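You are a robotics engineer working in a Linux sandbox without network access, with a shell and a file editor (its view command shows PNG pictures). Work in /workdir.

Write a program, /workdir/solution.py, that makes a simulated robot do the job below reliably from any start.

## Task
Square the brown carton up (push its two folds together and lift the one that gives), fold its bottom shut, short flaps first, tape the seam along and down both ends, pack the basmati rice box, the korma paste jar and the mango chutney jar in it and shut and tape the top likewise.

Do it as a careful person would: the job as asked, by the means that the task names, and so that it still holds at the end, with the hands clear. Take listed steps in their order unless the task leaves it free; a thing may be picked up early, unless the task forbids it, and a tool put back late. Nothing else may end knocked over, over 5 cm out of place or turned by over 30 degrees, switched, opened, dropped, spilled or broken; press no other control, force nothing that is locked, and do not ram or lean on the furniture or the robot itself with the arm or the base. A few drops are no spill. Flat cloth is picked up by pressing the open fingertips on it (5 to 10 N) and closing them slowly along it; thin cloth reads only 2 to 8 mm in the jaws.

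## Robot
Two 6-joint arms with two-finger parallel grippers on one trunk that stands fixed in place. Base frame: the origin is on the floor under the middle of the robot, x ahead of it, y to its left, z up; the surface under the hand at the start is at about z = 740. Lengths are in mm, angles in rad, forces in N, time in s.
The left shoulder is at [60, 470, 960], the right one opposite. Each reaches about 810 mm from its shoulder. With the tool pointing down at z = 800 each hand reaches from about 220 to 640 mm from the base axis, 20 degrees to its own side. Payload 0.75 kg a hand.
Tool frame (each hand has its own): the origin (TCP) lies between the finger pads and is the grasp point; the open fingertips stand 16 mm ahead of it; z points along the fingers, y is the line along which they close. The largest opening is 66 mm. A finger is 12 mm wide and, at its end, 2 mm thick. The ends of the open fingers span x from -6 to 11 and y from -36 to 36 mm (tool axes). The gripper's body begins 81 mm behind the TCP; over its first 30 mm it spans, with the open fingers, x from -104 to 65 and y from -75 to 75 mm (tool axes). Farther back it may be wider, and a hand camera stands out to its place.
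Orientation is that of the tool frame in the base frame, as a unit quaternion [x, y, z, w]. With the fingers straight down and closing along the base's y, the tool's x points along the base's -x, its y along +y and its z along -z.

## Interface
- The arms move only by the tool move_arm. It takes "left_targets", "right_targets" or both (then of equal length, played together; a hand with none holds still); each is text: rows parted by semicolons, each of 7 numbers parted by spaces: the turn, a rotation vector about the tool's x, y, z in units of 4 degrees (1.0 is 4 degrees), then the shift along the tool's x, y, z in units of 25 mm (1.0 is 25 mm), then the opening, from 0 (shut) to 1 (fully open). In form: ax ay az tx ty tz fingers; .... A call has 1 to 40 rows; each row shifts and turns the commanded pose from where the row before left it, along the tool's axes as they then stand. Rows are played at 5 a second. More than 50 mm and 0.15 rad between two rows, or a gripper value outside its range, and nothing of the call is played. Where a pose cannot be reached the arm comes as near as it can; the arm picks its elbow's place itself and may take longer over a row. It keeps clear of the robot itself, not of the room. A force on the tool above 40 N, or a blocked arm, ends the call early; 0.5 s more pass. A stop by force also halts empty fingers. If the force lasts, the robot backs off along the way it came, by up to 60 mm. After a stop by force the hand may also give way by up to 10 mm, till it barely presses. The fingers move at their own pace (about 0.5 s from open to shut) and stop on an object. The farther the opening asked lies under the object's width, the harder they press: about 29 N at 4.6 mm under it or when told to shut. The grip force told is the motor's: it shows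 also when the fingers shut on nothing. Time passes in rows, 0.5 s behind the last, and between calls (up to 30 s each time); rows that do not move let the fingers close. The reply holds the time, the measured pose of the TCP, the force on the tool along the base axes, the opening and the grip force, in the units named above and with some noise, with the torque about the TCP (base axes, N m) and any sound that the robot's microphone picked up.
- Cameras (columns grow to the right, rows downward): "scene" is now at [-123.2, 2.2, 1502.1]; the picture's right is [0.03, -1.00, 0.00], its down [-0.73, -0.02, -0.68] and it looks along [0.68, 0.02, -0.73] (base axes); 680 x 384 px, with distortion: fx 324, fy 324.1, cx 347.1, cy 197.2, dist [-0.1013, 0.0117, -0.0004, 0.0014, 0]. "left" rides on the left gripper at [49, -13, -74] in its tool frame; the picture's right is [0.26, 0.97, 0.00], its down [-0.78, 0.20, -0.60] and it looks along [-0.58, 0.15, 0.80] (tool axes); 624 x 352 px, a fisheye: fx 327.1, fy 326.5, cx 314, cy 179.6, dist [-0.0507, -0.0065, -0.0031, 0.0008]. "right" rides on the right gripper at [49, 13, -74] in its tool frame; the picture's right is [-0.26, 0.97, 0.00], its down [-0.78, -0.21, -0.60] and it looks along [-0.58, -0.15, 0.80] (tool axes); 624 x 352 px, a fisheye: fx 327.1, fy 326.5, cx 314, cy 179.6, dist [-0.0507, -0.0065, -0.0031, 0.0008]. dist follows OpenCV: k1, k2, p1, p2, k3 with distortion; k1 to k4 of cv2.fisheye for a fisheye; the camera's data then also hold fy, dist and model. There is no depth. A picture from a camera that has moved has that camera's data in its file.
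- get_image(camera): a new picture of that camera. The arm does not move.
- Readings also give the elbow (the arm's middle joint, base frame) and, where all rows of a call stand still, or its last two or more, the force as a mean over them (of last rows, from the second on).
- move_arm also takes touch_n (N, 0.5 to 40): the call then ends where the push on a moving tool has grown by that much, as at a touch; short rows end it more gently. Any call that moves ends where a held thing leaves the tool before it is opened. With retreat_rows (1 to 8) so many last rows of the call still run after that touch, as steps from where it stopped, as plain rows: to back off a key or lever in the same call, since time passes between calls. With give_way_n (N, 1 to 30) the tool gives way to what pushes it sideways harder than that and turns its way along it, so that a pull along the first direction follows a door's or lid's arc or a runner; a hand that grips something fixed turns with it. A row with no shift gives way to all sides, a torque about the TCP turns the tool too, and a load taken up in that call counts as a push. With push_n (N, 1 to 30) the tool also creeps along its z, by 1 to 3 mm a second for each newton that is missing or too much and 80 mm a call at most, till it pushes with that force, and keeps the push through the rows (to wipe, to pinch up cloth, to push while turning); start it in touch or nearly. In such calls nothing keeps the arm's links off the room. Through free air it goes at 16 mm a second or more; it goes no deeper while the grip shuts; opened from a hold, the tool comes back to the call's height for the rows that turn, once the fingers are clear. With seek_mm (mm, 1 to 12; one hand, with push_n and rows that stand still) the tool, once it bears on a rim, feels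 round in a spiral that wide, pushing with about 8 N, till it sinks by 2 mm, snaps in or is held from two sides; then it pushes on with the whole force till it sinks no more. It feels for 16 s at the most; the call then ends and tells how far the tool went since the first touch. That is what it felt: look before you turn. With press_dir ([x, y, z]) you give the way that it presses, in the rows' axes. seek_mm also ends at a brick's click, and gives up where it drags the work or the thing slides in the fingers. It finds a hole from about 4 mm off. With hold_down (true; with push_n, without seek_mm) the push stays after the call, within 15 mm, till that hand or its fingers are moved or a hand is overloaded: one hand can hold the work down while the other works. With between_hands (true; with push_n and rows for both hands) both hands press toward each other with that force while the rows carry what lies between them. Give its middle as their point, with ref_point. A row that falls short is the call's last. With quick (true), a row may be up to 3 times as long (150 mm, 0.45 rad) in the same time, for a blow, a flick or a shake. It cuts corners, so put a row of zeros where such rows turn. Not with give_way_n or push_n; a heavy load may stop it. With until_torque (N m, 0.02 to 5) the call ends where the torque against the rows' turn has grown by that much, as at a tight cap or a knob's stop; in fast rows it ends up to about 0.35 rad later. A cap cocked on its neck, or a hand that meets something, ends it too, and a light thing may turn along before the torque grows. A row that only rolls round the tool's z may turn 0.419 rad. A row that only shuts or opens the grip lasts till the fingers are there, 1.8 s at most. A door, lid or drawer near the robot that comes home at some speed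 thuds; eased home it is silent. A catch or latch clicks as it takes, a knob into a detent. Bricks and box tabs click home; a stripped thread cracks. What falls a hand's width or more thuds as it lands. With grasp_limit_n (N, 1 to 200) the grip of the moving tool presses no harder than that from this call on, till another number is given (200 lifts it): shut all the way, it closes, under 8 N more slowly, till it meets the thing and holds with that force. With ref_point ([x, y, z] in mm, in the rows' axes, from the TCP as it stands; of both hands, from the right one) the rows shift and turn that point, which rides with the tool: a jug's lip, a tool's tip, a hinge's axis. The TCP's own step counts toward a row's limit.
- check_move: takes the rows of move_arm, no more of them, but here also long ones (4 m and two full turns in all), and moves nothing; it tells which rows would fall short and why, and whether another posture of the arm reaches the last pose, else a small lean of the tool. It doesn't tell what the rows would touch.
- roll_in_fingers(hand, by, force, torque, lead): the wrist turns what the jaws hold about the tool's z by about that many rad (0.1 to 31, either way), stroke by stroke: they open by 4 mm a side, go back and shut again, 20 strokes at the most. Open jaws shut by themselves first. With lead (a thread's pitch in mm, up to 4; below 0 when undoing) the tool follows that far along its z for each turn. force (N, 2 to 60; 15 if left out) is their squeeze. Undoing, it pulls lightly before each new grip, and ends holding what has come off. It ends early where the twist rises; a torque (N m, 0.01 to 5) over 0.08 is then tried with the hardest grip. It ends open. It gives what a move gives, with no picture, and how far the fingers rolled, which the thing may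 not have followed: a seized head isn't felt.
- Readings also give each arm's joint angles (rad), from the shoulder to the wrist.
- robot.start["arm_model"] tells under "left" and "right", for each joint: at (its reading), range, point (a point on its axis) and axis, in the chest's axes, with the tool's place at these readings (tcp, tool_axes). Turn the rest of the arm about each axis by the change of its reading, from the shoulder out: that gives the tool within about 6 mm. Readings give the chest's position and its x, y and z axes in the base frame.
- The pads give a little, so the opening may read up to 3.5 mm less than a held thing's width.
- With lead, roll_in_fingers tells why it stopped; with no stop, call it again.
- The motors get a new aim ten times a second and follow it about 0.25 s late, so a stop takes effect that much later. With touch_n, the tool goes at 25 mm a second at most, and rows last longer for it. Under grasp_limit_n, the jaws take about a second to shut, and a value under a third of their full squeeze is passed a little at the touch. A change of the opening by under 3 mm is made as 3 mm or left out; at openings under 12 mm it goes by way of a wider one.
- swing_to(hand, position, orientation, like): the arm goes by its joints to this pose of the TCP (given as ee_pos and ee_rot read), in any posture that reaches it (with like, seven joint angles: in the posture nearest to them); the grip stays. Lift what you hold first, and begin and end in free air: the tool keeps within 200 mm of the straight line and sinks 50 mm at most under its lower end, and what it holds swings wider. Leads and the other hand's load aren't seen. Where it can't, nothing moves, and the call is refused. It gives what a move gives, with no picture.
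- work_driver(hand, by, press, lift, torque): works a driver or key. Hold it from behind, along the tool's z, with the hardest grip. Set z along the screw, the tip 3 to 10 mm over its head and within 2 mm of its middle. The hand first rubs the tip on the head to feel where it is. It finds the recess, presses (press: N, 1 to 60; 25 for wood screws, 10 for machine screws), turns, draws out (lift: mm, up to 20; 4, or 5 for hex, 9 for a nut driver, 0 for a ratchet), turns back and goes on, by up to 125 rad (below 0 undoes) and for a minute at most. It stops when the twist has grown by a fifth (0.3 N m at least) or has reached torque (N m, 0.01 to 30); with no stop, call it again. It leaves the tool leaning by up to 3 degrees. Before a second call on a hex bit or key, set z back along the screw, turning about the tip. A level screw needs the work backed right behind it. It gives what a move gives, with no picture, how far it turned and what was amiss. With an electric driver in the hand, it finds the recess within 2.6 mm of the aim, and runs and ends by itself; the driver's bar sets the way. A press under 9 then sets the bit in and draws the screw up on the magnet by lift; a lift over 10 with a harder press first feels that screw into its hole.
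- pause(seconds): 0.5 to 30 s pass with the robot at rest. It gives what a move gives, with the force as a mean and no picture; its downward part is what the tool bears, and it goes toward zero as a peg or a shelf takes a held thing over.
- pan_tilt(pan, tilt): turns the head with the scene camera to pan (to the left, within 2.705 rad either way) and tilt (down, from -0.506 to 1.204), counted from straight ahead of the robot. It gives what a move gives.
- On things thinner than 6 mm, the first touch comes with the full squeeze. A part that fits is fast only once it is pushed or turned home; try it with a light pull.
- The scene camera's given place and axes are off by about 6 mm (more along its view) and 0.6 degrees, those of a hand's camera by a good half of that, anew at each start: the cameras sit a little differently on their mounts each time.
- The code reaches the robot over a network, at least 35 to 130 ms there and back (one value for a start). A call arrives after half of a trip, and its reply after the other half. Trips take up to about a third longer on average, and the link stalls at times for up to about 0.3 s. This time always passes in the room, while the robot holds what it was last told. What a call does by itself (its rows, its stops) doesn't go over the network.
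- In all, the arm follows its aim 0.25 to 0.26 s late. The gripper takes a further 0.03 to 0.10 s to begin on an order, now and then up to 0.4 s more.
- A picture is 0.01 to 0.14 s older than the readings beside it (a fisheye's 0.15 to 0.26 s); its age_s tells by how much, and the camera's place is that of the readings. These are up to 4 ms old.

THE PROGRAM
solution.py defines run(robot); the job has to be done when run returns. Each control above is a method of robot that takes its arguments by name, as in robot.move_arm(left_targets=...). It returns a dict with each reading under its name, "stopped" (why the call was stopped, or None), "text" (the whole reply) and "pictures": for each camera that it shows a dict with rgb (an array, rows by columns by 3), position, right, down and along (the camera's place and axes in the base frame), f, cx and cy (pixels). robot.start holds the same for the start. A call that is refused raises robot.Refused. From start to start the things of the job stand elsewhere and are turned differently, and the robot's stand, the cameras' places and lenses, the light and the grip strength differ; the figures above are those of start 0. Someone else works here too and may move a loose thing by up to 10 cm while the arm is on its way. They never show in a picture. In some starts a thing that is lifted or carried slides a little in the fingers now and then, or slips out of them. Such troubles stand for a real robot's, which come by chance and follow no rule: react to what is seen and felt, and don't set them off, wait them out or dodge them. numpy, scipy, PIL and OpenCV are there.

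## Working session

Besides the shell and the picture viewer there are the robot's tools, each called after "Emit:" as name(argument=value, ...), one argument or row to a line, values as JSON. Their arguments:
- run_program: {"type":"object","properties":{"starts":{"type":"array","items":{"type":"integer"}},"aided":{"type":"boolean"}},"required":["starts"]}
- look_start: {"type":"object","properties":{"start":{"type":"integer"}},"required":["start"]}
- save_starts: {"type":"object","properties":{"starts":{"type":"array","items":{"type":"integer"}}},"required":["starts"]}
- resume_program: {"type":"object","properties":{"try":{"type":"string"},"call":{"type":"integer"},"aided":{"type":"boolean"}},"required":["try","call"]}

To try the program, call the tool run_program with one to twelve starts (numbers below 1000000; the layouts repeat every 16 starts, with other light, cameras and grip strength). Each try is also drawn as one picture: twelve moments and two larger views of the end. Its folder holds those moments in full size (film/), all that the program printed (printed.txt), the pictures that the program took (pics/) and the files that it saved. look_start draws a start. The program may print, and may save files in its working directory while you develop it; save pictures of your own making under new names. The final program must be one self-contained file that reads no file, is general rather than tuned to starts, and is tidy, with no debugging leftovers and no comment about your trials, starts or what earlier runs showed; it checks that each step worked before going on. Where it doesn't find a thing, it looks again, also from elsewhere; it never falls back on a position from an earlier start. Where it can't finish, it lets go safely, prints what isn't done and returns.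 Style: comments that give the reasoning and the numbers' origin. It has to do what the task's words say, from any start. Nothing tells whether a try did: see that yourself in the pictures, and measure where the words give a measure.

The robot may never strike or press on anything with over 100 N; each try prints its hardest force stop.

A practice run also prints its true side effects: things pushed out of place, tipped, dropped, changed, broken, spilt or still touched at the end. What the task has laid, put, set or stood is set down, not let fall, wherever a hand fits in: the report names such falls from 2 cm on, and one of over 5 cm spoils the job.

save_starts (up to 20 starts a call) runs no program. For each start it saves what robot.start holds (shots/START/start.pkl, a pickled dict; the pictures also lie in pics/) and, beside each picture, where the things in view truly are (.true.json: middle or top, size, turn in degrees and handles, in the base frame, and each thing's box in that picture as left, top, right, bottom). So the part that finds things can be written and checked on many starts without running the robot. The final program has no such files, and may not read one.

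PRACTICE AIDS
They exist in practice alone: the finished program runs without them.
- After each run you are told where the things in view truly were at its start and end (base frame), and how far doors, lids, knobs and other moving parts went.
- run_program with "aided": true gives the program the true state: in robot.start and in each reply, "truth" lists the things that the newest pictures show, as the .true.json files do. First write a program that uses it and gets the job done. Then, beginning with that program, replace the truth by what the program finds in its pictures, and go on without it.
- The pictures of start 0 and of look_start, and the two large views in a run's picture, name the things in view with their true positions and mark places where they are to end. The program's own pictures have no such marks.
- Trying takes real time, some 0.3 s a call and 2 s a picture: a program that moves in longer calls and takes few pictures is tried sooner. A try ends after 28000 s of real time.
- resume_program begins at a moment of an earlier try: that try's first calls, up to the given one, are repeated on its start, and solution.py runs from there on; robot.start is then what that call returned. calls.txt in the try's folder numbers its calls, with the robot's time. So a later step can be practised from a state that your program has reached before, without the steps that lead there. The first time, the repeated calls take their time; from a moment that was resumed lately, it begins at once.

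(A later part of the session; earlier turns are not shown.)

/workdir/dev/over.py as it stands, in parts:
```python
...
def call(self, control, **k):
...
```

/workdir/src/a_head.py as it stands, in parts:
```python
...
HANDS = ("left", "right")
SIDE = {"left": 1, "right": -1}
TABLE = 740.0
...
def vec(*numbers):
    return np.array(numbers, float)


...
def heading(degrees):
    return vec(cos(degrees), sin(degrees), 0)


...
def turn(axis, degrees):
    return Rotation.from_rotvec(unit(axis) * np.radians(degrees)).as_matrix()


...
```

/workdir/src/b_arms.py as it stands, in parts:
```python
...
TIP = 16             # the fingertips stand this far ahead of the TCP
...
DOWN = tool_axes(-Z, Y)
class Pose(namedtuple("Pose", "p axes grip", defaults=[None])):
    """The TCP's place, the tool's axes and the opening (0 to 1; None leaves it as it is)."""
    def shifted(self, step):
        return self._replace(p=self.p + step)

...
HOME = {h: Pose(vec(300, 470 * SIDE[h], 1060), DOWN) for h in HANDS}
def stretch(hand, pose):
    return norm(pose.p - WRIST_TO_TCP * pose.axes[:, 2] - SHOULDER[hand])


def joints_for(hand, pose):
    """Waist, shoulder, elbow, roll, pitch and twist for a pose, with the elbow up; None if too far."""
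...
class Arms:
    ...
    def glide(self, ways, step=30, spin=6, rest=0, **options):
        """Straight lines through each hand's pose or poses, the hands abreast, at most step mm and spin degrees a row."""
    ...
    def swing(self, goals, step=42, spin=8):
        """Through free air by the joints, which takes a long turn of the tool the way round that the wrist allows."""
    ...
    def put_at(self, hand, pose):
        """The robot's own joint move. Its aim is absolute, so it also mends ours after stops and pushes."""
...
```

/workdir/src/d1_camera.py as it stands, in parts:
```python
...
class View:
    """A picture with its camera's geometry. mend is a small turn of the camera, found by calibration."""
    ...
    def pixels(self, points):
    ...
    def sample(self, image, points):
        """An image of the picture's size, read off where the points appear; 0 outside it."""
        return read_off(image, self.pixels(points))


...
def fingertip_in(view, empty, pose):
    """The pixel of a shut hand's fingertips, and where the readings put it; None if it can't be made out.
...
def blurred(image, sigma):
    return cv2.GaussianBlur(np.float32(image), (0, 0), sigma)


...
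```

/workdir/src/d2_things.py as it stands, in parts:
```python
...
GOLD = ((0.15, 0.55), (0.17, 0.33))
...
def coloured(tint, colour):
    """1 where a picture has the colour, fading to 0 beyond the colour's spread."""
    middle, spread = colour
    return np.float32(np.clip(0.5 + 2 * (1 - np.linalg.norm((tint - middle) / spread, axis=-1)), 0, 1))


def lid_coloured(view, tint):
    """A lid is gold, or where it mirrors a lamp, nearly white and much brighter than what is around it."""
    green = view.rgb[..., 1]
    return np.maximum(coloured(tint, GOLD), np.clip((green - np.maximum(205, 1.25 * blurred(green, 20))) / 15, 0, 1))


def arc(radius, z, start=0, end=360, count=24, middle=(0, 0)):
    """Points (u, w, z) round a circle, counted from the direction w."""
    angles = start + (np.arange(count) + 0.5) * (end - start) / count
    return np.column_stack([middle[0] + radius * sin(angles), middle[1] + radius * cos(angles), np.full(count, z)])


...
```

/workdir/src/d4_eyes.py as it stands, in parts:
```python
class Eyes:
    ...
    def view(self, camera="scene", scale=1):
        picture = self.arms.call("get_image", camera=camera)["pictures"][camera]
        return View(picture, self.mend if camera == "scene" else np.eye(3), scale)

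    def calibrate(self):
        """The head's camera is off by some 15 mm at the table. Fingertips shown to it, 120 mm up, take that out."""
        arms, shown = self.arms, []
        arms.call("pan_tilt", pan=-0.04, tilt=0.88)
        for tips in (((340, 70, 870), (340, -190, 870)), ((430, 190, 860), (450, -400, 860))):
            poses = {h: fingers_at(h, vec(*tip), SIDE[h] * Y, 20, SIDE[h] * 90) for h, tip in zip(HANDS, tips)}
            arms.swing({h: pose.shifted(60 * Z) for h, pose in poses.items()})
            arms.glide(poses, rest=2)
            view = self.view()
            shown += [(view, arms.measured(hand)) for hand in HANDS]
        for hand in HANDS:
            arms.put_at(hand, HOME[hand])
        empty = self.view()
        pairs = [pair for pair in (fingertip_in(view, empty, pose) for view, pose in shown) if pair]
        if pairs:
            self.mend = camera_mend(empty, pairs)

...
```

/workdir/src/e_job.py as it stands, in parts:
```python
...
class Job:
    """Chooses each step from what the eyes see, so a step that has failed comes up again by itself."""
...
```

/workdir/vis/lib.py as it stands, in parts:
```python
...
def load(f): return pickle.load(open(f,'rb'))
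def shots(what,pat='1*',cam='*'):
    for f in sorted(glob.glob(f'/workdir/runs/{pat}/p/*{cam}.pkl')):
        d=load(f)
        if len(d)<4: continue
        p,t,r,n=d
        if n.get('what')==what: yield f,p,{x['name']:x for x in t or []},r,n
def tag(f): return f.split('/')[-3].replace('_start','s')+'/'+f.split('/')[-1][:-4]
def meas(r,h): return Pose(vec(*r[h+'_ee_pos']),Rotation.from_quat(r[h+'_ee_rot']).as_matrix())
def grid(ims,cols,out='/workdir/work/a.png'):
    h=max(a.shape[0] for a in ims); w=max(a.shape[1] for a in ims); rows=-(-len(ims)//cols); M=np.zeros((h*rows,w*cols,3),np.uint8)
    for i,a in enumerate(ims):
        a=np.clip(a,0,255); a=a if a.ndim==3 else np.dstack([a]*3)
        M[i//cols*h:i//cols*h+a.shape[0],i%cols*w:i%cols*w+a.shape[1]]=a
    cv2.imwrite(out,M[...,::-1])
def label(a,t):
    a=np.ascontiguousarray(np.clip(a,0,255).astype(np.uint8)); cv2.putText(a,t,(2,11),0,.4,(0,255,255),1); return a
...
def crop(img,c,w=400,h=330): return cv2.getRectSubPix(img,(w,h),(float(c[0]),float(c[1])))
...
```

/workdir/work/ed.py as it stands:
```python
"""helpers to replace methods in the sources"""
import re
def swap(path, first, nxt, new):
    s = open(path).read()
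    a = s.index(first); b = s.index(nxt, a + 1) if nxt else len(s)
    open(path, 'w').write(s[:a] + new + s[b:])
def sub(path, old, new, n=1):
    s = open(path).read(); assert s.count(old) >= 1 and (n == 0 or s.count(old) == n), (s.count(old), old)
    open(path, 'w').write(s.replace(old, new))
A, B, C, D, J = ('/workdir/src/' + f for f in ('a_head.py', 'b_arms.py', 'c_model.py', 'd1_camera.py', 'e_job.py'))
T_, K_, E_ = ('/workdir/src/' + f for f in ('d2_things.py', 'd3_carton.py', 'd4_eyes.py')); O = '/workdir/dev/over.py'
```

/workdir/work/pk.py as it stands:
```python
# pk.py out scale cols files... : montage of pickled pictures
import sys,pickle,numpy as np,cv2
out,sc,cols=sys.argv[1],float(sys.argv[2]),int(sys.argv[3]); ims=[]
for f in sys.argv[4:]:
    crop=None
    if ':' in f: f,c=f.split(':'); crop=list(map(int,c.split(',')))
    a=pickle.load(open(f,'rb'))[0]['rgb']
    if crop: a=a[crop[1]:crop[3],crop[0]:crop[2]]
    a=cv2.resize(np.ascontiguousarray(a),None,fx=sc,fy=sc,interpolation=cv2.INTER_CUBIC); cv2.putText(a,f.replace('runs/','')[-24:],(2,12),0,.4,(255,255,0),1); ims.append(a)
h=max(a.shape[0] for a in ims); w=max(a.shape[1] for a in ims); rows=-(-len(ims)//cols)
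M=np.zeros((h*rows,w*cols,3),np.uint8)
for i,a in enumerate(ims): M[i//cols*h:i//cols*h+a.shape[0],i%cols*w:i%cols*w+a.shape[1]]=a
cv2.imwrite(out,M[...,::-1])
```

```bash
cd /workdir && cat > work/e1.py <<'E'
exec(open('/workdir/work/ed.py').read())
swap(T_,'def lid_coloured','def arc(radius','''def lid_coloured(view, tint):
    """A lid is gold, but for patches that mirror a lamp: those are nearly white, and much brighter than the table."""
    gold, green = coloured(tint, GOLD), view.rgb[..., 1]
    glare = np.clip((green - np.maximum(205, 1.25 * blurred(green, 20))) / 15, 0, 1)
    return np.maximum(gold, np.minimum(glare, 4 * blurred(gold, 4)))


''')
E
python3 work/e1.py; python3 vis/t3.py | grep -v "rice\|hand"; W=200 ./sl 54 6 6 127 | head -34;  W=200 ./sl 53 13 13 127 | head -24
```

```text
127s44/072s mango jar 0.4 [ 205. -240.   -0.] 0
127s50/070s mango jar 0.58 [ 5. -3.  0.] 0
korma jar 92 [0.6  0.66 0.78 0.87 0.91] [-12.  -8.   2.   7.  10.] [-9.   -4.45  0.    4.    9.  ]
mango jar 81 [0.4  0.62 0.73 0.83 0.85] [-12.  -9.   3.   8. 205.] [-240.   -4.    0.    5.   10.]
== 6 fold_short_bottom @108 t=183 real 172
 [110] l [297 135 1019] e[-2 2 -7] F[-6 7 -2] w51.9 | r [277 -259 1021] e[-3 -5 -5] F[-5 -6 -3] w52.4 | (359,-66) -1 ftf=2 lw=36
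 [111] l [361 45 1018] e[-1 1 -8] F[-10 13 -6] w51.9 | r [357 -178 1019] e[-2 -2 -7] F[-7 -8 -4] w52.4 | (359,-66) -1 ftf=2 lw=36
 [112] carton_by_hands 0.9s: bottom up [360.4 -66.1] psi -0.9 sh 38 flaps [0 0 0 0 0 0 0 0] | err [-0.1 1.1] 0.3 true sh 36 [0 0 0 1 -1 0 2 0] tilt 0
 [113] l [361 45 977] e[-1 1 -4] F[2 -1 4] w51.9 | r [358 -177 980] e[0 -1 -1] F[1 1 4] w52.4 | (359,-66) -1 ftf=2 lw=36
 [114] l [364 47 976] e[2 4 -5] F[0 2 4] w2.4 | r [358 -178 978] e[0 -2 -3] F[0 0 5] w2.4 | (360,-66) 2 lw=36
 [115] l [348 60 976] e[-4 0 -6] F[0 2 3] w3.1 | r [359 -169 977] e[7 -9 -4] F[-4 -7 2] w2.6 | (356,-52) 6 lbf=2 lw=135 rbf=4
 [116] l [302 50 975] e[9 4 -6] F[9 -10 8] w2.4 | r [402 -152 977] e[1 -5 -4] F[-8 -10 0] w2.4 | (354,-48) 30 ftf=9 lbf=2 lw=118 rbf=4 rtf=-2
 [117] l [252 10 975] e[3 4 -6] F[-3 13 -1] w2.4 | r [433 -112 978] e[-2 -2 -3] F[-11 -12 2] w2.4 | (343,-48) 59 btf=2 rbf=4
 [118] carton_by_hands 0.7s: bottom up [338.6 -46.8] psi 61.1 sh 88 flaps [0 0 0 0 0 0 0 0] | err [4.3 -1.5] 1.6 true sh 90 [2 4 -2 0 -1 -2 -1 2] tilt 0
 [119] l [251 8 975] e[-5 2 -6] F[-6 12 0] w2.3 | r [432 -115 978] e[-3 6 -3] F[10 11 12] w2.4 | (342,-50) 60 rbf=3
 [120] carton_by_hands 0.7s: bottom up [339.6 -48.6] psi 60.0 sh 87 flaps [0 0 0 0 0 0 0 0] | err [2.6 -0.4] 0.4 true sh 90 [2 3 -2 0 -1 -2 0 1] tilt 0
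 [121] l [251 6 975] e[-9 0 -6] F[-8 14 0] w2.3 | r [431 -119 978] e[-5 8 -3] F[10 12 12] w2.4 | (341,-52) 59 ftf=3 lbf=2 rbf=3
 [122] carton_by_hands 0.7s: bottom up [342. -50.8] psi 58.4 sh 88 flaps [0 0 0 0 0 0 0 0] | err [0.3 1.5] -0.4 true sh 90 [2 3 -2 0 -1 -2 3 -1] tilt 0
 [123] l [253 7 975] e[-7 2 -6] F[-6 12 0] w2.3 | r [432 -121 978] e[-3 8 -3] F[11 13 11] w2.4 | (343,-53) 58 btf=-2 ftf=3 lbf=2 lw=92 rbf=3
 [124] carton_by_hands 0.7s: bottom up [343.2 -51.4] psi 57.8 sh 91 flaps [0 0 0 0 0 0 0 0] | err [0.7 2. ] -0.1 true sh 92 [2 3 -2 0 -1 -2 3 -2] tilt 0
 [125] l [255 5 975] e[-12 -2 6] F[-1 -2 18] w2.6 | r [431 -122 978] e[4 -1 -3] F[9 8 11] w2.4 | (342,-54) 58 btf=-2 ftf=4 lbf=4 lw=92 rbf=3
 [126] r [405 -92 968] e[19 -19 -1] F[-3 -14 4] w47.6 | (338,-52) 59 btf=-4 ftf=3 lbf=6 lw=87 rbf=44
 [127] l [249 6 966] e[-2 2 -3] F[0 -2 4] w39.3 | (328,-43) 57 bbf=-4 lbf=4 lw=83 rbf=44
 [128] l [249 4 1028] e[-2 0 -9] F[-6 16 -6] w39.2 | (327,-42) 56 bbf=-4 lw=83 rbf=44
 [129] l [170 140 1030] e[0 0 -7] F[2 -10 2] | (327,-42) 56 bbf=-4 lw=83 rbf=44
 [130] l [202 37 989] e[-3 1 -3] F[0 -2 5] | (327,-42) 56 bbf=-4 lw=83 rbf=44
 [131] l [275 -11 961] e[-15 1 -7] F[-10 18 2] | (332,-43) 54 bbf=-4 fbf=-7 lbf=60 lw=83 rbf=46
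 >>[132] stopped in row 10 (right hand): the force on the tool passed its limit at 40 N (the readings are from after the stop); the commanded pose is now the measured one
 [132] l [286 -21 946] e[-8 -1 22] F[-1 5 -2] | r [399 -78 957] e[6 5 36] F[-6 -7 -1] w48.7 | (339,-47) 58 bbf=-3 btf=3 fbf=-6 lbf=74 lw=86 rbf=66
fold_short_bottom: stopped in row 10 (right hand): the force on the tool passed its limit at 40 N (the readings are from after the stop); the commanded pose is now the measured one
!! [132] stopped in row 10 (right hand): the force on the tool passed its limit at 40 N (the readings are from after the stop); the commanded pose is now the measured one :: play:275 < glide:289 < fol
 [134] l [282 -23 1028] e[-4 -2 -12] F[-1 1 -5] | (339,-47) 58 bbf=-3 btf=2 fbf=-6 lbf=36 lw=86 rbf=66
 [135] r [397 -75 960] e[-1 3 3] F[-8 -6 0] w65.5 | (370,-61) 34 fbf=-6 lbf=36 lw=87 rbf=74
 [136] r [400 -76 1028] e[2 1 -12] F[-1 0 -6] w65.7 | (361,-50) 34 fbf=-6 lbf=36 lw=85 rbf=39
 [137] l [302 470 1056] e[16 491 16] F[7 0 2] | 
 [138] r [300 -469 1056] e[-98 -391 16] F[7 0 4] w65.7 | 
-- @138
 carton score 695.52
== 13 fold_short_bottom @228 t=444 real 458
 [230] l [270 126 1019] e[-5 4 -7] F[-5 8 -4] w52.0 | r [263 -270 1021] e[-4 -2 -5] F[-5 -5 -2] w52.4 | (337,-80) 3 lw=38
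 [231] l [332 30 1018] e[-1 1 -8] F[-8 12 -5] w52.0 | r [343 -191 1020] e[-2 0 -6] F[-7 -6 -5] w52.4 | (337,-80) 3 lw=38
 [232] carton_by_hands 1.0s: bottom up [338.6 -80.8] psi 3.9 sh 36 flaps [0 0 0 0 0 0 0 0] | err [-1.2 1.7] 0.6 true sh 38 [0 0 1 1 -1 0 2 0] tilt 0
 [233] l [333 30 979] e[0 1 -2] F[1 -3 5] w52.0 | r [345 -190 979] e[-1 0 -2] F[1 0 4] w52.4 | (337,-80) 3 lw=38
 [234] l [333 30 978] e[0 1 -3] F[0 -1 3] w2.4 | r [345 -190 979] e[0 1 -2] F[1 2 7] w2.4 | (339,-75) 5 lw=39 rbf=-2
 [235] l [352 61 976] e[0 1 -5] F[-1 2 4] w3.1 | r [354 -166 976] e[2 -6 -5] F[-4 -5 5] w3.7 | (356,-47) 2 t1 btf=-4 ftf=-14 lbf=3 lw=135 rbf=3
 [236] l [299 48 978] e[5 2 -4] F[7 -10 11] w2.4 | r [401 -151 978] e[1 -3 -3] F[-8 -8 0] w2.4 | (352,-46) 30 btf=-2 ftf=3 lbf=3 lw=117 rbf=5
 [237] l [256 12 978] e[7 6 -4] F[-2 12 0] w2.4 | r [438 -114 978] e[3 -4 -3] F[-9 -11 -1] w2.4 | (349,-45) 58 ftf=9 lbf=2 lw=93 rbf=5
 [238] carton_by_hands 0.6s: bottom up [348.9 -44.2] psi 56.2 sh 90 flaps [0 0 0 0 0 0 0 0] | err [0.8 0.4] -1.4 true sh 93 [2 5 -1 -1 -1 -1 9 -2] tilt 0
 [239] l [248 2 977] e[8 6 -4] F[-4 15 0] w2.4 | r [434 -118 976] e[4 -3 -5] F[12 9 11] w2.4 | (344,-51) 60 t1 ftf=14 lbf=2 lw=92 rbf=5
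 [240] carton_by_hands 0.7s: bottom up [341.4 -50.8] psi 58.9 sh 92 flaps [0 0 0 0 0 0 0 0] | err [2.2 -0.9] -0.9 true sh 92 [2 5 -1 -1 -1 -1 14 -2] tilt 1
 [241] l [246 -2 976] e[-1 0 6] F[2 -8 18] w2.4 | r [434 -118 976] e[11 -10 -5] F[7 2 6] w2.4 | (343,-53) 61 t1 btf=-4 ftf=15 lbf=3 lw=91 rbf=5
 [242] r [404 -81 973] e[17 -15 3] F[-2 -12 8] w47.9 | (337,-46) 66 t3 bbf=-8 btf=-7 ftf=3 lbf=7 lw=79 rbf=44
 [243] l [234 -4 968] e[-1 1 -3] F[1 -3 5] w39.8 | (325,-35) 62 bbf=-8 ftf=3 lbf=4 lw=78 rbf=41
 [244] l [234 -3 1029] e[-1 2 -8] F[-6 18 -8] w39.8 | (325,-34) 62 bbf=-8 ftf=3 lw=78 rbf=42
 [245] l [169 138 1030] e[2 0 -7] F[2 -10 2] | (325,-34) 62 bbf=-8 ftf=3 lw=78 rbf=42
 [246] l [198 35 989] e[-3 2 -3] F[1 -2 4] | (325,-34) 62 bbf=-8 ftf=3 lw=78 rbf=42
 [247] l [266 -15 964] e[-22 -2 -3] F[-12 19 5] | (333,-42) 62 bbf=-8 fbf=-15 ftf=3 lbf=56 lw=78 rbf=42
 >>[248] stopped in row 7 (right hand): the force on the tool passed its limit at 43 N (the readings are from after the stop); the commanded pose is now the measured one
 [248] l [267 -26 954] e[-24 -6 30] F[-1 5 4] | r [410 -82 976] e[18 0 55] F[-5 -6 2] w39.4 | (332,-47) 64 bbf=-7 fbf=-28 ftf=4 lbf=68 lw=77 rbf=36
fold_short_bottom: stopped in row 7 (right hand): the force on the tool passed its limit at 43 N (the readings are from after the stop); the commanded pose is now the measured one
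!! [248] stopped in row 7 (right hand): the force on the tool passed its limit at 43 N (the readings are from after the stop); the commanded pose is now the measured one :: play:275 < glide:289 < fold
 [250] l [267 -27 1028] e[0 0 -12] F[-1 1 -6] | (330,-48) 64 bbf=-4 fbf=-13 ftf=4 lbf=33 lw=80 rbf=35
```

```bash
cd /workdir && for s in 40 41 42 43 46 47 50 55; do n=$(grep -m1 "== .* fold_short_bottom" runs/127_start$s/log.txt | cut -d' ' -f2); echo "# $s"; W=200 ./sl $s $n $n 127 | grep -A8 "w4[6-9].* rbf=[45]" | head -9 | awk 'NR==1||NR==3||NR>=6' | sed 's/ [bf]tf=[-0-9]*//g'; done; python3 work/pk.py work/a.png 4 2 runs/127_start54/p/133s.pkl:230,90,430,280 runs/127_start53/p/249s.pkl:230,90,430,280
```

```text
# 40
# 41
 [170] r [405 -74 967] e[14 -13 -3] F[-5 -11 2] w46.9 | (339,-57) 63 t2 lw=87 rbf=52
 [172] l [241 7 1028] e[0 2 -8] F[-6 16 -7] w39.5 | (325,-45) 62 lw=85 rbf=48
 [175] l [274 -16 959] e[-14 0 -8] F[-9 14 1] | (330,-51) 63 bbf=-2 fbf=-3 lbf=58 lw=85 rbf=49
 [176] l [289 -23 923] e[-2 0 -1] F[0 -3 7] | r [386 -82 908] e[-5 2 -13] F[11 12 3] | (331,-54) 62 lbf=92 lw=89 rbf=113
 [177] l [274 8 883] e[33 5 1] F[20 -23 8] | r [403 -84 879] e[-39 32 -3] F[-18 0 5] | (338,-43) 61 lbf=146 lw=92 rbf=149
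 [179] l [281 -14 932] e[0 3 -24] F[3 -5 -4] | r [398 -92 936] e[-2 -3 -20] F[1 0 -4] | (336,-53) 63 lw=89
# 42
# 43
# 46
 [151] r [404 -70 965] e[13 -12 -5] F[-7 -12 1] w46.4 | (340,-51) 60 t1 lbf=2 rbf=52
 [153] l [245 15 1026] e[0 1 -11] F[-4 14 -6] w39.7 | (323,-41) 59 lw=85 rbf=45
 [156] l [275 -14 956] e[-12 1 -12] F[-7 10 2] | (333,-49) 59 fbf=-2 lbf=62 lw=86 rbf=49
 [157] l [288 -22 917] e[-2 0 -7] F[0 -1 6] | r [384 -80 907] e[-6 3 -14] F[12 13 2] | (332,-51) 59 lbf=100 lw=89 rbf=111
 [158] l [273 9 878] e[33 5 -5] F[20 -23 7] | r [399 -80 880] e[-42 36 -3] F[-20 -2 6] | (335,-39) 58 lbf=149 lw=87 rbf=148
 [160] l [282 -12 927] e[1 4 -29] F[3 -7 -4] | r [398 -91 934] e[-2 -2 -21] F[1 0 -5] | (334,-49) 56 lbf=97 lw=87 rbf=97
# 47
 [140] r [404 -77 966] e[15 -14 -3] F[-5 -13 1] w46.5 | (337,-52) 59 t1 lw=88 rbf=55
 [142] l [244 25 1027] e[-2 2 -10] F[-2 8 -4] w39.5 | (323,-42) 58 lw=86 rbf=53
 [145] l [276 -15 960] e[-11 0 -8] F[-8 11 0] | (328,-44) 58 lbf=61 lw=86 rbf=54
 [146] l [289 -24 923] e[-1 -1 -1] F[0 -1 6] | r [387 -81 907] e[-4 2 -14] F[12 13 3] | (326,-45) 58 lbf=93 lw=89 rbf=121
 [147] l [270 -6 911] e[31 -9 29] F[15 -19 28] | r [402 -84 877] e[-39 32 -5] F[-20 -1 4] | (331,-42) 58 bbf=-2 fbf=6 lbf=114 lw=87 rbf=152
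 [149] l [281 -15 934] e[1 3 -21] F[1 -5 -4] | r [398 -91 934] e[-2 -2 -22] F[0 0 -5] | (330,-46) 57 lbf=84 lw=87 rbf=95
# 50
# 55
```

View /workdir/work/a.png

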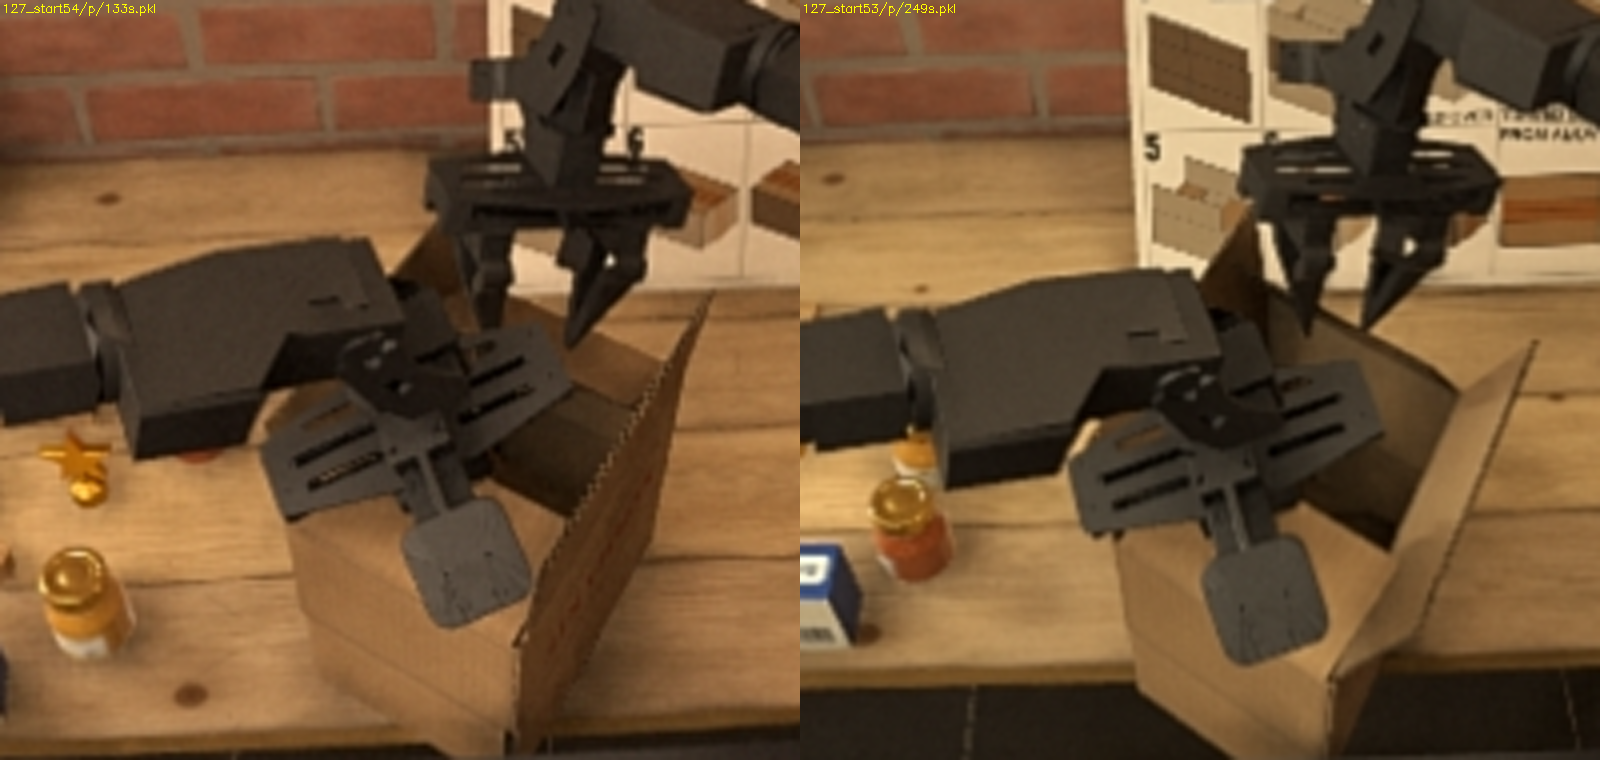

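```bash
cd /workdir && cat > dev/x_cal.py <<'E'

def work(self):
    arms, eyes = self.arms, self.eyes
    for h in HANDS: arms.put_at(h, HOME[h])
    arms.call("pan_tilt", pan=-0.04, tilt=0.88)
    NOTE['what'] = 'empty'; eyes.view()
    rng = np.random.default_rng(1)
    def draw(h):
        while True:
            p = vec(rng.uniform(260, 480), rng.uniform(80, 330) if h == 'left' else rng.uniform(-480, -170), rng.uniform(890, 1000))
            axes = turn(heading(rng.uniform(0, 360)), rng.uniform(0, 48)) @ turn(Z, rng.uniform(0, 360)) @ DOWN
            pose = Pose(p, axes, 0); q = joints_for(h, pose)
            if q is None or stretch(h, pose) > 570 or stretch(h, pose) < 280 or abs(q[5]) > 150 or not 18 < q[4] < 115 or abs(q[3]) > 90 or q[1] > 60: continue
            if (p - 200 * axes[:, 2])[1] * SIDE[h] < (120 if h == 'left' else 200): continue
            eye, look = p + axes @ vec(49, -13 * SIDE[h], -74), axes @ vec(-.58, .15 * SIDE[h], .8)
            hit = eye + look * (TABLE - eye[2]) / look[2]
            if look[2] < -0.55 and 330 < hit[0] < 560 and (150 < hit[1] < 480 if h == 'left' else -560 < hit[1] < 0): return pose
    for i in range(22):
        goals = {h: draw(h) for h in HANDS}
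        try:
            arms.swing({h: g.shifted((20 if i % 3 else -20) * Z) for h, g in goals.items()})
            arms.glide(goals, step=10, rest=2)
        except Setback as x:
            print('!!', x)
            for h in HANDS: arms.put_at(h, HOME[h])
            continue
        NOTE['what'] = 'cal'
        for c in ('left', 'right', 'scene'): eyes.view(c)
Job.work = work
E
./bld x=dev/x_cal.py; python3 - <<'E'
import pickle,cv2
print(cv2.__version__, hasattr(cv2,'SIFT_create'))
d=pickle.load(open('/workdir/runs/127_start44/p/074l.pkl','rb'))
print([t for t in d[1] if 'bead' in t['name']][:2]); print([t for t in d[1] if 'candle' in t['name']][:1])
s=pickle.load(open('/workdir/shots/0/start.pkl','rb')); print(s['arm_model']['left'])
E
```

```text
4.12.0 True
[{'name': 'wooden bead', 'centre': [380.0, 430.0, 752.0], 'size': [30.0, 30.0, 25.0], 'yaw': 90.0, 'tilt': 0, 'foot_top_z': [740.0, 765.0]}, {'name': 'wooden bead', 'centre': [380.0, 368.0, 752.0], 'size': [30.0, 30.0, 25.0], 'yaw': 90.0, 'tilt': 0, 'foot_top_z': [740.0, 765.0]}]
[{'name': 'red candle', 'centre': [532.0, 408.0, 773.0], 'size': [13.0, 13.0, 54.0], 'yaw': 90.0, 'tilt': 0, 'foot_top_z': [746.0, 800.0]}]
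{'at': [1.04493, 0.17575, 0.0, 1.30638, 0.0, 1.67587, 1.04161], 'range': [[-3.05433, 3.05433], [-1.81514, 1.22173], [0.0, 0.0], [0.03491, 3.10669], [-3.05433, 3.05433], [-1.8326, 2.19911], [-3.05433, 3.05433]], 'point': [[60.0, 470.0, -48.0], [60.0, 470.0, 0.0], [60.0, 470.0, 0.0], [115.8, 373.9, 285.0], [215.8, 201.6, 302.7], [265.8, 115.5, 311.5], [264.9, 116.9, 206.8]], 'axis': [[0.0, 0.0, -1.0], [0.8649, 0.502, 0.0], [0.0, 0.0, 0.0], [0.8649, 0.502, 0.0], [-0.5, 0.8615, -0.0886], [0.8649, 0.502, -0.0001], [0.0083, -0.0141, 0.9999]], 'slides': [False, False, False, False, False, False, False], 'tcp': [264.2, 118.3, 111.8], 'tool_axes': [[-1.0, 0.0025, 0.0075], [0.0026, 0.9999, 0.0141], [-0.0075, 0.0141, -0.9999]]}
```

Emit:
run_program(
  starts=[53,54,47,41],
  aided=true,
)

```text
start 53: the program ran to its end; ended at 140 s after 114 calls; force stops 0; side effects: none; picture: runs/128_start53/film.png
truly, at the start (base frame, mm): basmati rice box middle [664.0, 201.0, 773.0], turned -175.0 degrees; brown carton inside top [435.0, -70.0, 818.0], turned -108.0 degrees; korma paste jar middle [382.0, 108.0, 773.0], turned -79.0 degrees; mango chutney jar middle [548.0, 132.0, 773.0], turned 138.0 degrees; lid middle [382.0, 108.0, 802.0], turned -79.0 degrees; brown carton front bottom flap middle [393.0, -57.0, 742.0], turned to 0.0 degrees (shut 90.0, open 0.0); brown carton left bottom flap middle [407.0, -24.0, 748.0], turned to 0.0 degrees (shut 90.0, open 0.0); brown carton back bottom flap middle [347.0, -200.0, 751.0], turned to 0.0 degrees (shut 90.0, open 0.0); brown carton left wall middle [488.0, -50.0, 748.0], turned to 2.0 degrees (shut 90.0, open 0.0); brown carton back wall middle [432.0, -226.0, 751.0], turned to 178.0 degrees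 (shut 90.0, open 0.0); lid middle [548.0, 132.0, 802.0], turned 138.0 degrees; brown carton left top flap middle [569.0, -76.0, 748.0], turned to 0.0 degrees (shut 90.0, open 0.0); brown carton front top flap middle [562.0, -110.0, 742.0], turned to 0.0 degrees (shut 90.0, open 0.0); brown carton back top flap middle [517.0, -253.0, 751.0], turned to 0.0 degrees (shut 90.0, open 0.0); gold star middle [495.0, 345.0, 777.0], turned -90.0 degrees; wooden bead middle [430.0, 406.0, 752.0], turned 90.0 degrees
truly, at the end (base frame, mm): brown carton middle [477.0, -84.0, 742.0], turned -108.0 degrees; basmati rice box middle [664.0, 201.0, 773.0], turned -175.0 degrees; brown carton inside top [435.0, -70.0, 818.0], turned -108.0 degrees; korma paste jar middle [382.0, 108.0, 773.0], turned -79.0 degrees; mango chutney jar middle [548.0, 132.0, 773.0], turned 138.0 degrees; gold star middle [495.0, 345.0, 777.0], turned -90.0 degrees; red tape gun middle [501.0, -506.0, 769.0], turned 21.0 degrees; wooden bead middle [430.0, 406.0, 752.0], turned 90.0 degrees; red candle middle [582.0, 373.0, 773.0], turned 90.0 degrees; lid middle [548.0, 132.0, 802.0], turned 138.0 degrees; wooden bead middle [492.0, 437.0, 752.0], turned 90.0 degrees; white candle middle [582.0, 418.0, 773.0], turned 90.0 degrees; lid middle [382.0, 108.0, 802.0], turned -79.0 degrees; white candle middle [627.0, 373.0, 773.0], turned 90.0 degrees; wooden bead middle [430.0, 468.0, 752.0], turned 90.0 degrees; white candle middle [582.0, 463.0, 773.0], turned 90.0 degrees
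truly, parts that move: brown carton front bottom flap turns from 90 (shut) to 0 (open) degrees: 0 at the start, 0 to 0 on the way, 0 at the end; brown carton left bottom flap turns from 90 (shut) to 0 (open) degrees: 0 at the start, 0 to 0 on the way, 0 at the end; brown carton back bottom flap turns from 90 (shut) to 0 (open) degrees: 0 at the start, 0 to 0 on the way, 0 at the end; brown carton left wall turns from 90 (shut) to 0 (open) degrees: 2 at the start, 2 to 2 on the way, 2 at the end; brown carton back wall turns from 90 (shut) to 0 (open) degrees: 178 at the start, 178 to 178 on the way, 178 at the end; brown carton left top flap turns from 90 (shut) to 0 (open) degrees: 0 at the start, 0 to 0 on the way, 0 at the end; brown carton front top flap turns from 90 (shut) to 0 (open) degrees: 0 at the start, 0 to 0 on the way, 0 at the end; brown carton back top flap turns from 90 (shut) to 0 (open) degrees: 0 at the start, 0 to 0 on the way, 0 at the end

start 54: the program ran to its end; ended at 132 s after 114 calls; force stops 0; side effects: none; picture: runs/128_start54/film.png
truly, at the start (base frame, mm): basmati rice box middle [490.0, -28.0, 773.0], turned -100.0 degrees; brown carton inside top [400.0, -205.0, 818.0], turned -90.0 degrees; korma paste jar middle [604.0, 99.0, 773.0], turned 142.0 degrees; mango chutney jar middle [493.0, 167.0, 773.0], turned 62.0 degrees; brown carton left bottom flap middle [360.0, -170.0, 748.0], turned to 0.0 degrees (shut 90.0, open 0.0); brown carton front bottom flap middle [356.0, -205.0, 742.0], turned to 0.0 degrees (shut 90.0, open 0.0); red tree stand middle [485.0, 610.0, 855.0], turned -90.0 degrees; brown carton left wall middle [445.0, -170.0, 748.0], turned to 2.0 degrees (shut 90.0,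 open 0.0); brown carton back bottom flap middle [356.0, -355.0, 751.0], turned to 0.0 degrees (shut 90.0, open 0.0); brown carton left top flap middle [530.0, -170.0, 748.0], turned to 0.0 degrees (shut 90.0, open 0.0); brown carton back wall middle [445.0, -355.0, 751.0], turned to 178.0 degrees (shut 90.0, open 0.0); brown carton front top flap middle [534.0, -205.0, 742.0], turned to 0.0 degrees (shut 90.0, open 0.0); wooden bead middle [380.0, 430.0, 752.0], turned 90.0 degrees; brown carton back top flap middle [534.0, -355.0, 751.0], turned to 0.0 degrees (shut 90.0, open 0.0); wooden bead middle [442.0, 399.0, 752.0], turned 90.0 degrees; red candle middle [532.0, 408.0, 773.0], turned 90.0 degrees
truly, at the end (base frame, mm): brown carton middle [445.0, -205.0, 742.0], turned -90.0 degrees; basmati rice box middle [490.0, -28.0, 773.0], turned -100.0 degrees; brown carton inside top [400.0, -205.0, 818.0], turned -90.0 degrees; korma paste jar middle [604.0, 99.0, 773.0], turned 142.0 degrees; mango chutney jar middle [493.0, 167.0, 773.0], turned 62.0 degrees; gold star middle [445.0, 245.0, 777.0], turned -90.0 degrees; lid middle [493.0, 167.0, 802.0], turned 62.0 degrees; white candle middle [532.0, 318.0, 773.0], turned 90.0 degrees; red candle middle [532.0, 273.0, 773.0], turned 90.0 degrees; wooden bead middle [442.0, 337.0, 752.0], turned 90.0 degrees; white candle middle [532.0, 363.0, 773.0], turned 90.0 degrees; wooden bead middle [380.0, 306.0, 752.0], turned 90.0 degrees; white candle middle [577.0, 318.0, 773.0], turned 90.0 degrees; brown carton back wall middle [445.0, -355.0, 751.0], turned to 178.0 degrees (shut 90.0, open 0.0); white candle middle [577.0, 273.0, 773.0], turned 90.0 degrees; red candle middle [532.0, 408.0, 773.0], turned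 90.0 degrees
truly, parts that move: brown carton left bottom flap turns from 90 (shut) to 0 (open) degrees: 0 at the start, 0 to 0 on the way, 0 at the end; brown carton front bottom flap turns from 90 (shut) to 0 (open) degrees: 0 at the start, 0 to 0 on the way, 0 at the end; brown carton left wall turns from 90 (shut) to 0 (open) degrees: 2 at the start, 2 to 2 on the way, 2 at the end; brown carton back bottom flap turns from 90 (shut) to 0 (open) degrees: 0 at the start, 0 to 0 on the way, 0 at the end; brown carton left top flap turns from 90 (shut) to 0 (open) degrees: 0 at the start, 0 to 0 on the way, 0 at the end; brown carton back wall turns from 90 (shut) to 0 (open) degrees: 178 at the start, 178 to 178 on the way, 178 at the end; brown carton front top flap turns from 90 (shut) to 0 (open) degrees: 0 at the start, 0 to 0 on the way, 0 at the end; brown carton back top flap turns from 90 (shut) to 0 (open) degrees: 0 at the start, 0 to 0 on the way, 0 at the end

start 47: the program ran to its end; ended at 133 s after 114 calls; force stops 0; side effects: none; picture: runs/128_start47/film.png
truly, at the start (base frame, mm): basmati rice box middle [556.0, 176.0, 773.0], turned -138.0 degrees; brown carton inside top [392.0, -146.0, 818.0], turned -89.0 degrees; korma paste jar middle [387.0, 24.0, 773.0], turned 79.0 degrees; mango chutney jar middle [299.0, 35.0, 773.0], turned 11.0 degrees; brown carton back wall middle [439.0, -295.0, 751.0], turned to 178.0 degrees (shut 90.0, open 0.0); brown carton back bottom flap middle [350.0, -296.0, 751.0], turned to 0.0 degrees (shut 90.0, open 0.0); brown carton back top flap middle [528.0, -294.0, 751.0], turned to 0.0 degrees (shut 90.0, open 0.0); lid middle [299.0, 35.0, 802.0], turned 11.0 degrees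; brown carton front bottom flap middle [348.0, -146.0, 742.0], turned to 0.0 degrees (shut 90.0, open 0.0); brown carton left wall middle [436.0, -110.0, 748.0], turned to 2.0 degrees (shut 90.0, open 0.0); brown carton left bottom flap middle [352.0, -111.0, 748.0], turned to 0.0 degrees (shut 90.0, open 0.0); brown carton front top flap middle [526.0, -144.0, 742.0], turned to 0.0 degrees (shut 90.0, open 0.0); lid middle [387.0, 24.0, 802.0], turned 79.0 degrees; brown carton left top flap middle [521.0, -109.0, 748.0], turned to 0.0 degrees (shut 90.0, open 0.0); carton leaflet middle [696.0, -217.0, 873.0], turned -86.0 degrees; gold star middle [445.0, 245.0, 777.0], turned -90.0 degrees
truly, at the end (base frame, mm): brown carton middle [437.0, -145.0, 742.0], turned -89.0 degrees; basmati rice box middle [556.0, 176.0, 773.0], turned -138.0 degrees; brown carton inside top [392.0, -146.0, 818.0], turned -89.0 degrees; korma paste jar middle [387.0, 24.0, 773.0], turned 79.0 degrees; mango chutney jar middle [299.0, 35.0, 773.0], turned 11.0 degrees; gold star middle [445.0, 245.0, 777.0], turned -90.0 degrees; white candle middle [532.0, 318.0, 773.0], turned 90.0 degrees; red candle middle [532.0, 273.0, 773.0], turned 90.0 degrees; wooden bead middle [442.0, 337.0, 752.0], turned 90.0 degrees; white candle middle [532.0, 363.0, 773.0], turned 90.0 degrees; wooden bead middle [380.0, 306.0, 752.0], turned 90.0 degrees; white candle middle [577.0, 318.0, 773.0], turned 90.0 degrees; wooden bead middle [380.0, 368.0, 752.0], turned 90.0 degrees; white candle middle [577.0, 273.0, 773.0], turned 90.0 degrees; wooden bead middle [442.0, 399.0, 752.0], turned 90.0 degrees; red candle middle [532.0, 408.0, 773.0], turned 90.0 degrees
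truly, parts that move: brown carton back wall turns from 90 (shut) to 0 (open) degrees: 178 at the start, 178 to 178 on the way, 178 at the end; brown carton back bottom flap turns from 90 (shut) to 0 (open) degrees: 0 at the start, 0 to 0 on the way, 0 at the end; brown carton back top flap turns from 90 (shut) to 0 (open) degrees: 0 at the start, 0 to 0 on the way, 0 at the end; brown carton front bottom flap turns from 90 (shut) to 0 (open) degrees: 0 at the start, 0 to 0 on the way, 0 at the end; brown carton left wall turns from 90 (shut) to 0 (open) degrees: 2 at the start, 2 to 2 on the way, 2 at the end; brown carton left bottom flap turns from 90 (shut) to 0 (open) degrees: 0 at the start, 0 to 0 on the way, 0 at the end; brown carton front top flap turns from 90 (shut) to 0 (open) degrees: 0 at the start, 0 to 0 on the way, 0 at the end; brown carton left top flap turns from 90 (shut) to 0 (open) degrees: 0 at the start, 0 to 0 on the way, 0 at the end

start 41: the program ran to its end; ended at 139 s after 114 calls; force stops 0; side effects: none; picture: runs/128_start41/film.png
truly, at the start (base frame, mm): brown carton middle [466.0, -96.0, 742.0], turned -109.0 degrees; basmati rice box middle [588.0, 188.0, 773.0], turned -128.0 degrees; brown carton inside top [424.0, -82.0, 818.0], turned -109.0 degrees; korma paste jar middle [471.0, 200.0, 773.0], turned 116.0 degrees; mango chutney jar middle [387.0, 139.0, 773.0], turned -82.0 degrees; lid middle [387.0, 139.0, 802.0], turned -82.0 degrees; lid middle [471.0, 200.0, 802.0], turned 116.0 degrees; brown carton front bottom flap middle [382.0, -67.0, 742.0], turned to 0.0 degrees (shut 90.0, open 0.0); brown carton left bottom flap middle [398.0, -35.0, 748.0], turned to 0.0 degrees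 (shut 90.0, open 0.0); brown carton back bottom flap middle [333.0, -209.0, 751.0], turned to 0.0 degrees (shut 90.0, open 0.0); gold star middle [445.0, 395.0, 777.0], turned -90.0 degrees; brown carton left wall middle [478.0, -63.0, 748.0], turned to 2.0 degrees (shut 90.0, open 0.0); brown carton back wall middle [417.0, -238.0, 751.0], turned to 178.0 degrees (shut 90.0, open 0.0); wooden bead middle [380.0, 456.0, 752.0], turned 90.0 degrees; red candle middle [532.0, 423.0, 773.0], turned 90.0 degrees; wooden bead middle [442.0, 487.0, 752.0], turned 90.0 degrees
truly, at the end (base frame, mm): brown carton middle [466.0, -96.0, 742.0], turned -109.0 degrees; basmati rice box middle [588.0, 188.0, 773.0], turned -128.0 degrees; brown carton inside top [424.0, -82.0, 818.0], turned -109.0 degrees; korma paste jar middle [471.0, 200.0, 773.0], turned 116.0 degrees; mango chutney jar middle [387.0, 139.0, 773.0], turned -82.0 degrees; lid middle [471.0, 200.0, 802.0], turned 116.0 degrees; red tape gun middle [447.0, -453.0, 769.0], turned 15.0 degrees; gold star middle [445.0, 395.0, 777.0], turned -90.0 degrees; lid middle [387.0, 139.0, 802.0], turned -82.0 degrees; red candle middle [532.0, 423.0, 773.0], turned 90.0 degrees; white candle middle [577.0, 423.0, 773.0], turned 90.0 degrees; white candle middle [532.0, 468.0, 773.0], turned 90.0 degrees; wooden bead middle [380.0, 456.0, 752.0], turned 90.0 degrees; wooden bead middle [442.0, 487.0, 752.0], turned 90.0 degrees; white candle middle [577.0, 468.0, 773.0], turned 90.0 degrees; white candle middle [532.0, 513.0, 773.0], turned 90.0 degrees
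truly, parts that move: brown carton front bottom flap turns from 90 (shut) to 0 (open) degrees: 0 at the start, 0 to 0 on the way, 0 at the end; brown carton left bottom flap turns from 90 (shut) to 0 (open) degrees: 0 at the start, 0 to 0 on the way, 0 at the end; brown carton back bottom flap turns from 90 (shut) to 0 (open) degrees: 0 at the start, 0 to 0 on the way, 0 at the end; brown carton left wall turns from 90 (shut) to 0 (open) degrees: 2 at the start, 2 to 2 on the way, 2 at the end; brown carton back wall turns from 90 (shut) to 0 (open) degrees: 178 at the start, 178 to 178 on the way, 178 at the end; brown carton back top flap turns from 90 (shut) to 0 (open) degrees: 0 at the start, 0 to 0 on the way, 0 at the end; brown carton front top flap turns from 90 (shut) to 0 (open) degrees: 0 at the start, 0 to 0 on the way, 0 at the end; brown carton left top flap turns from 90 (shut) to 0 (open) degrees: 0 at the start, 0 to 0 on the way, 0 at the end
```

```bash
cd /workdir && cat > vis/cal0.py <<'E'
exec(open('/workdir/vis/lib.py').read())
x,y=np.mgrid[760:200:-2.5,620:-760:-2.5]; table=np.dstack([x,y,np.full(x.shape,TABLE)])
run='128_start53'
e=View(next(shots('empty',run))[1]); ims=[e.sample(e.rgb,table)]
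for cam in 'lr':
    for f,p,T,r,n in list(shots('cal',run,cam))[:5+(cam=='l')]:
        v=View(p,scale=.5); ims.append(label(v.sample(v.rgb,table),tag(f)))
grid(ims,3)
E
python3 vis/cal0.py
```

```text
(no output)
```

View /workdir/work/a.png

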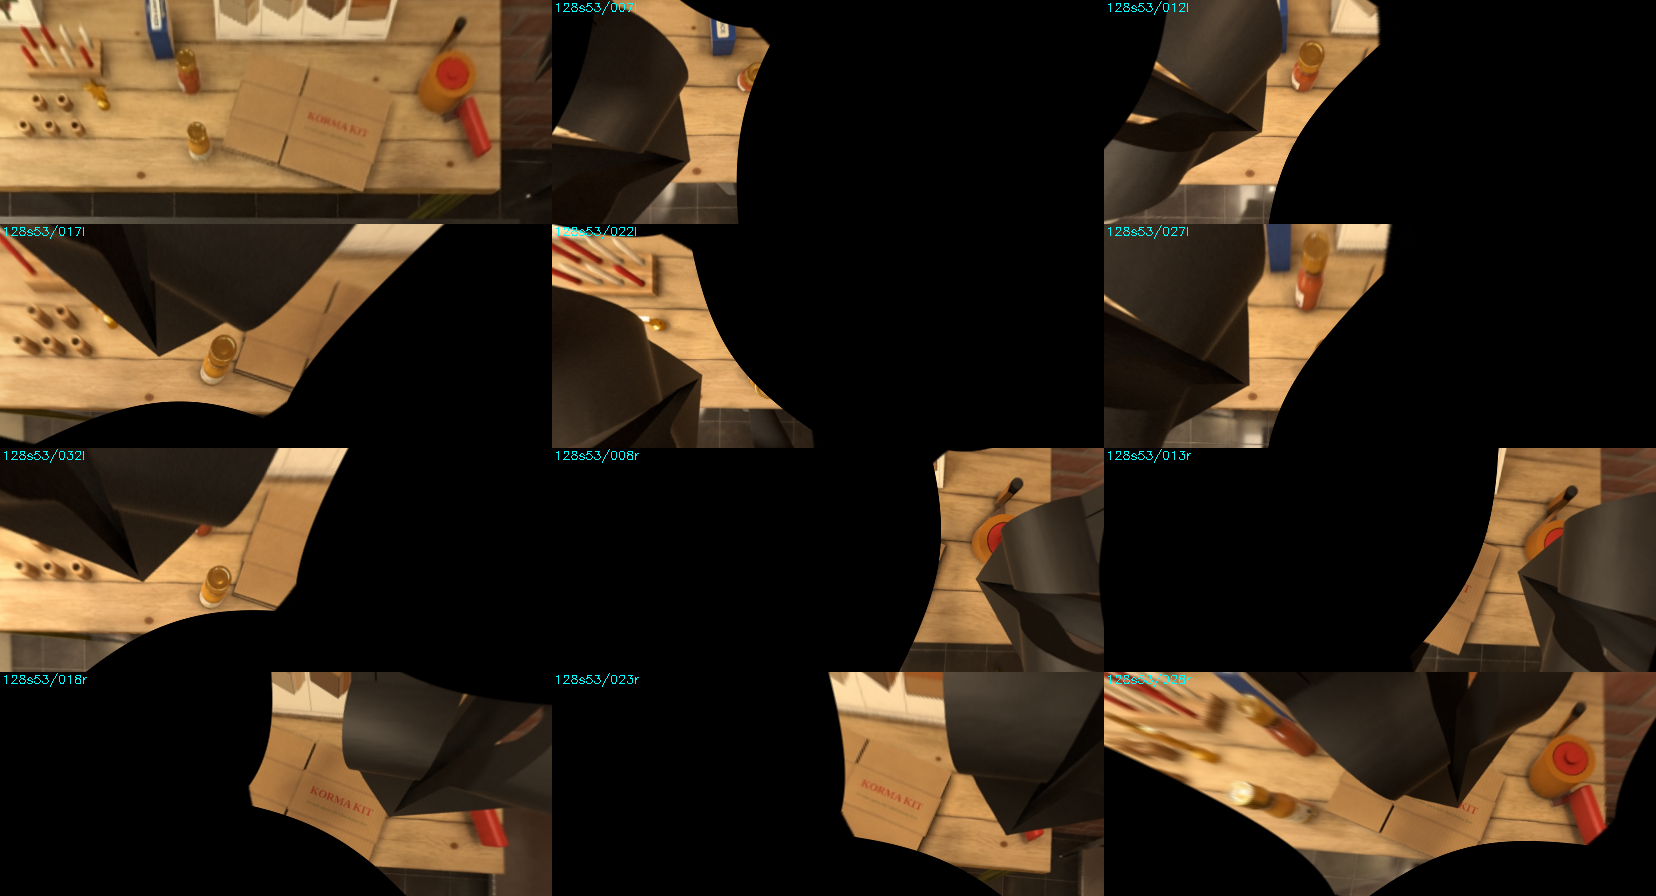

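```bash
cd /workdir && cat > vis/cal1.py <<'E'
exec(open('/workdir/vis/lib.py').read())
run=sys.argv[1]
e=View(next(shots('empty',run))[1]); ims=[]
for h in HANDS:
  for f,p,T,r,n in shots('cal',run,'s'):
    v=View(p); m=meas(r,h); q=fingertip_in(v,e,m); c=v.pixels(m.p+TIP*m.axes[:,2]); k=3
    a=cv2.resize(p['rgb'],None,fx=k,fy=k,interpolation=cv2.INTER_CUBIC)
    for x in (-6,6): cv2.circle(a,np.int32((v.pixels(m.p+m.axes@vec(x,0,TIP))+.5)*k),1,(0,255,255),-1)
    if q: cv2.circle(a,np.int32((q[0]+.5)*k),1,(0,255,0),-1)
    ims.append(label(crop(a,c*k,130,130),tag(f)[-4:]+h[0]))
grid(ims,11)
E
python3 vis/cal1.py 128_start53
```

```text
(no output)
```

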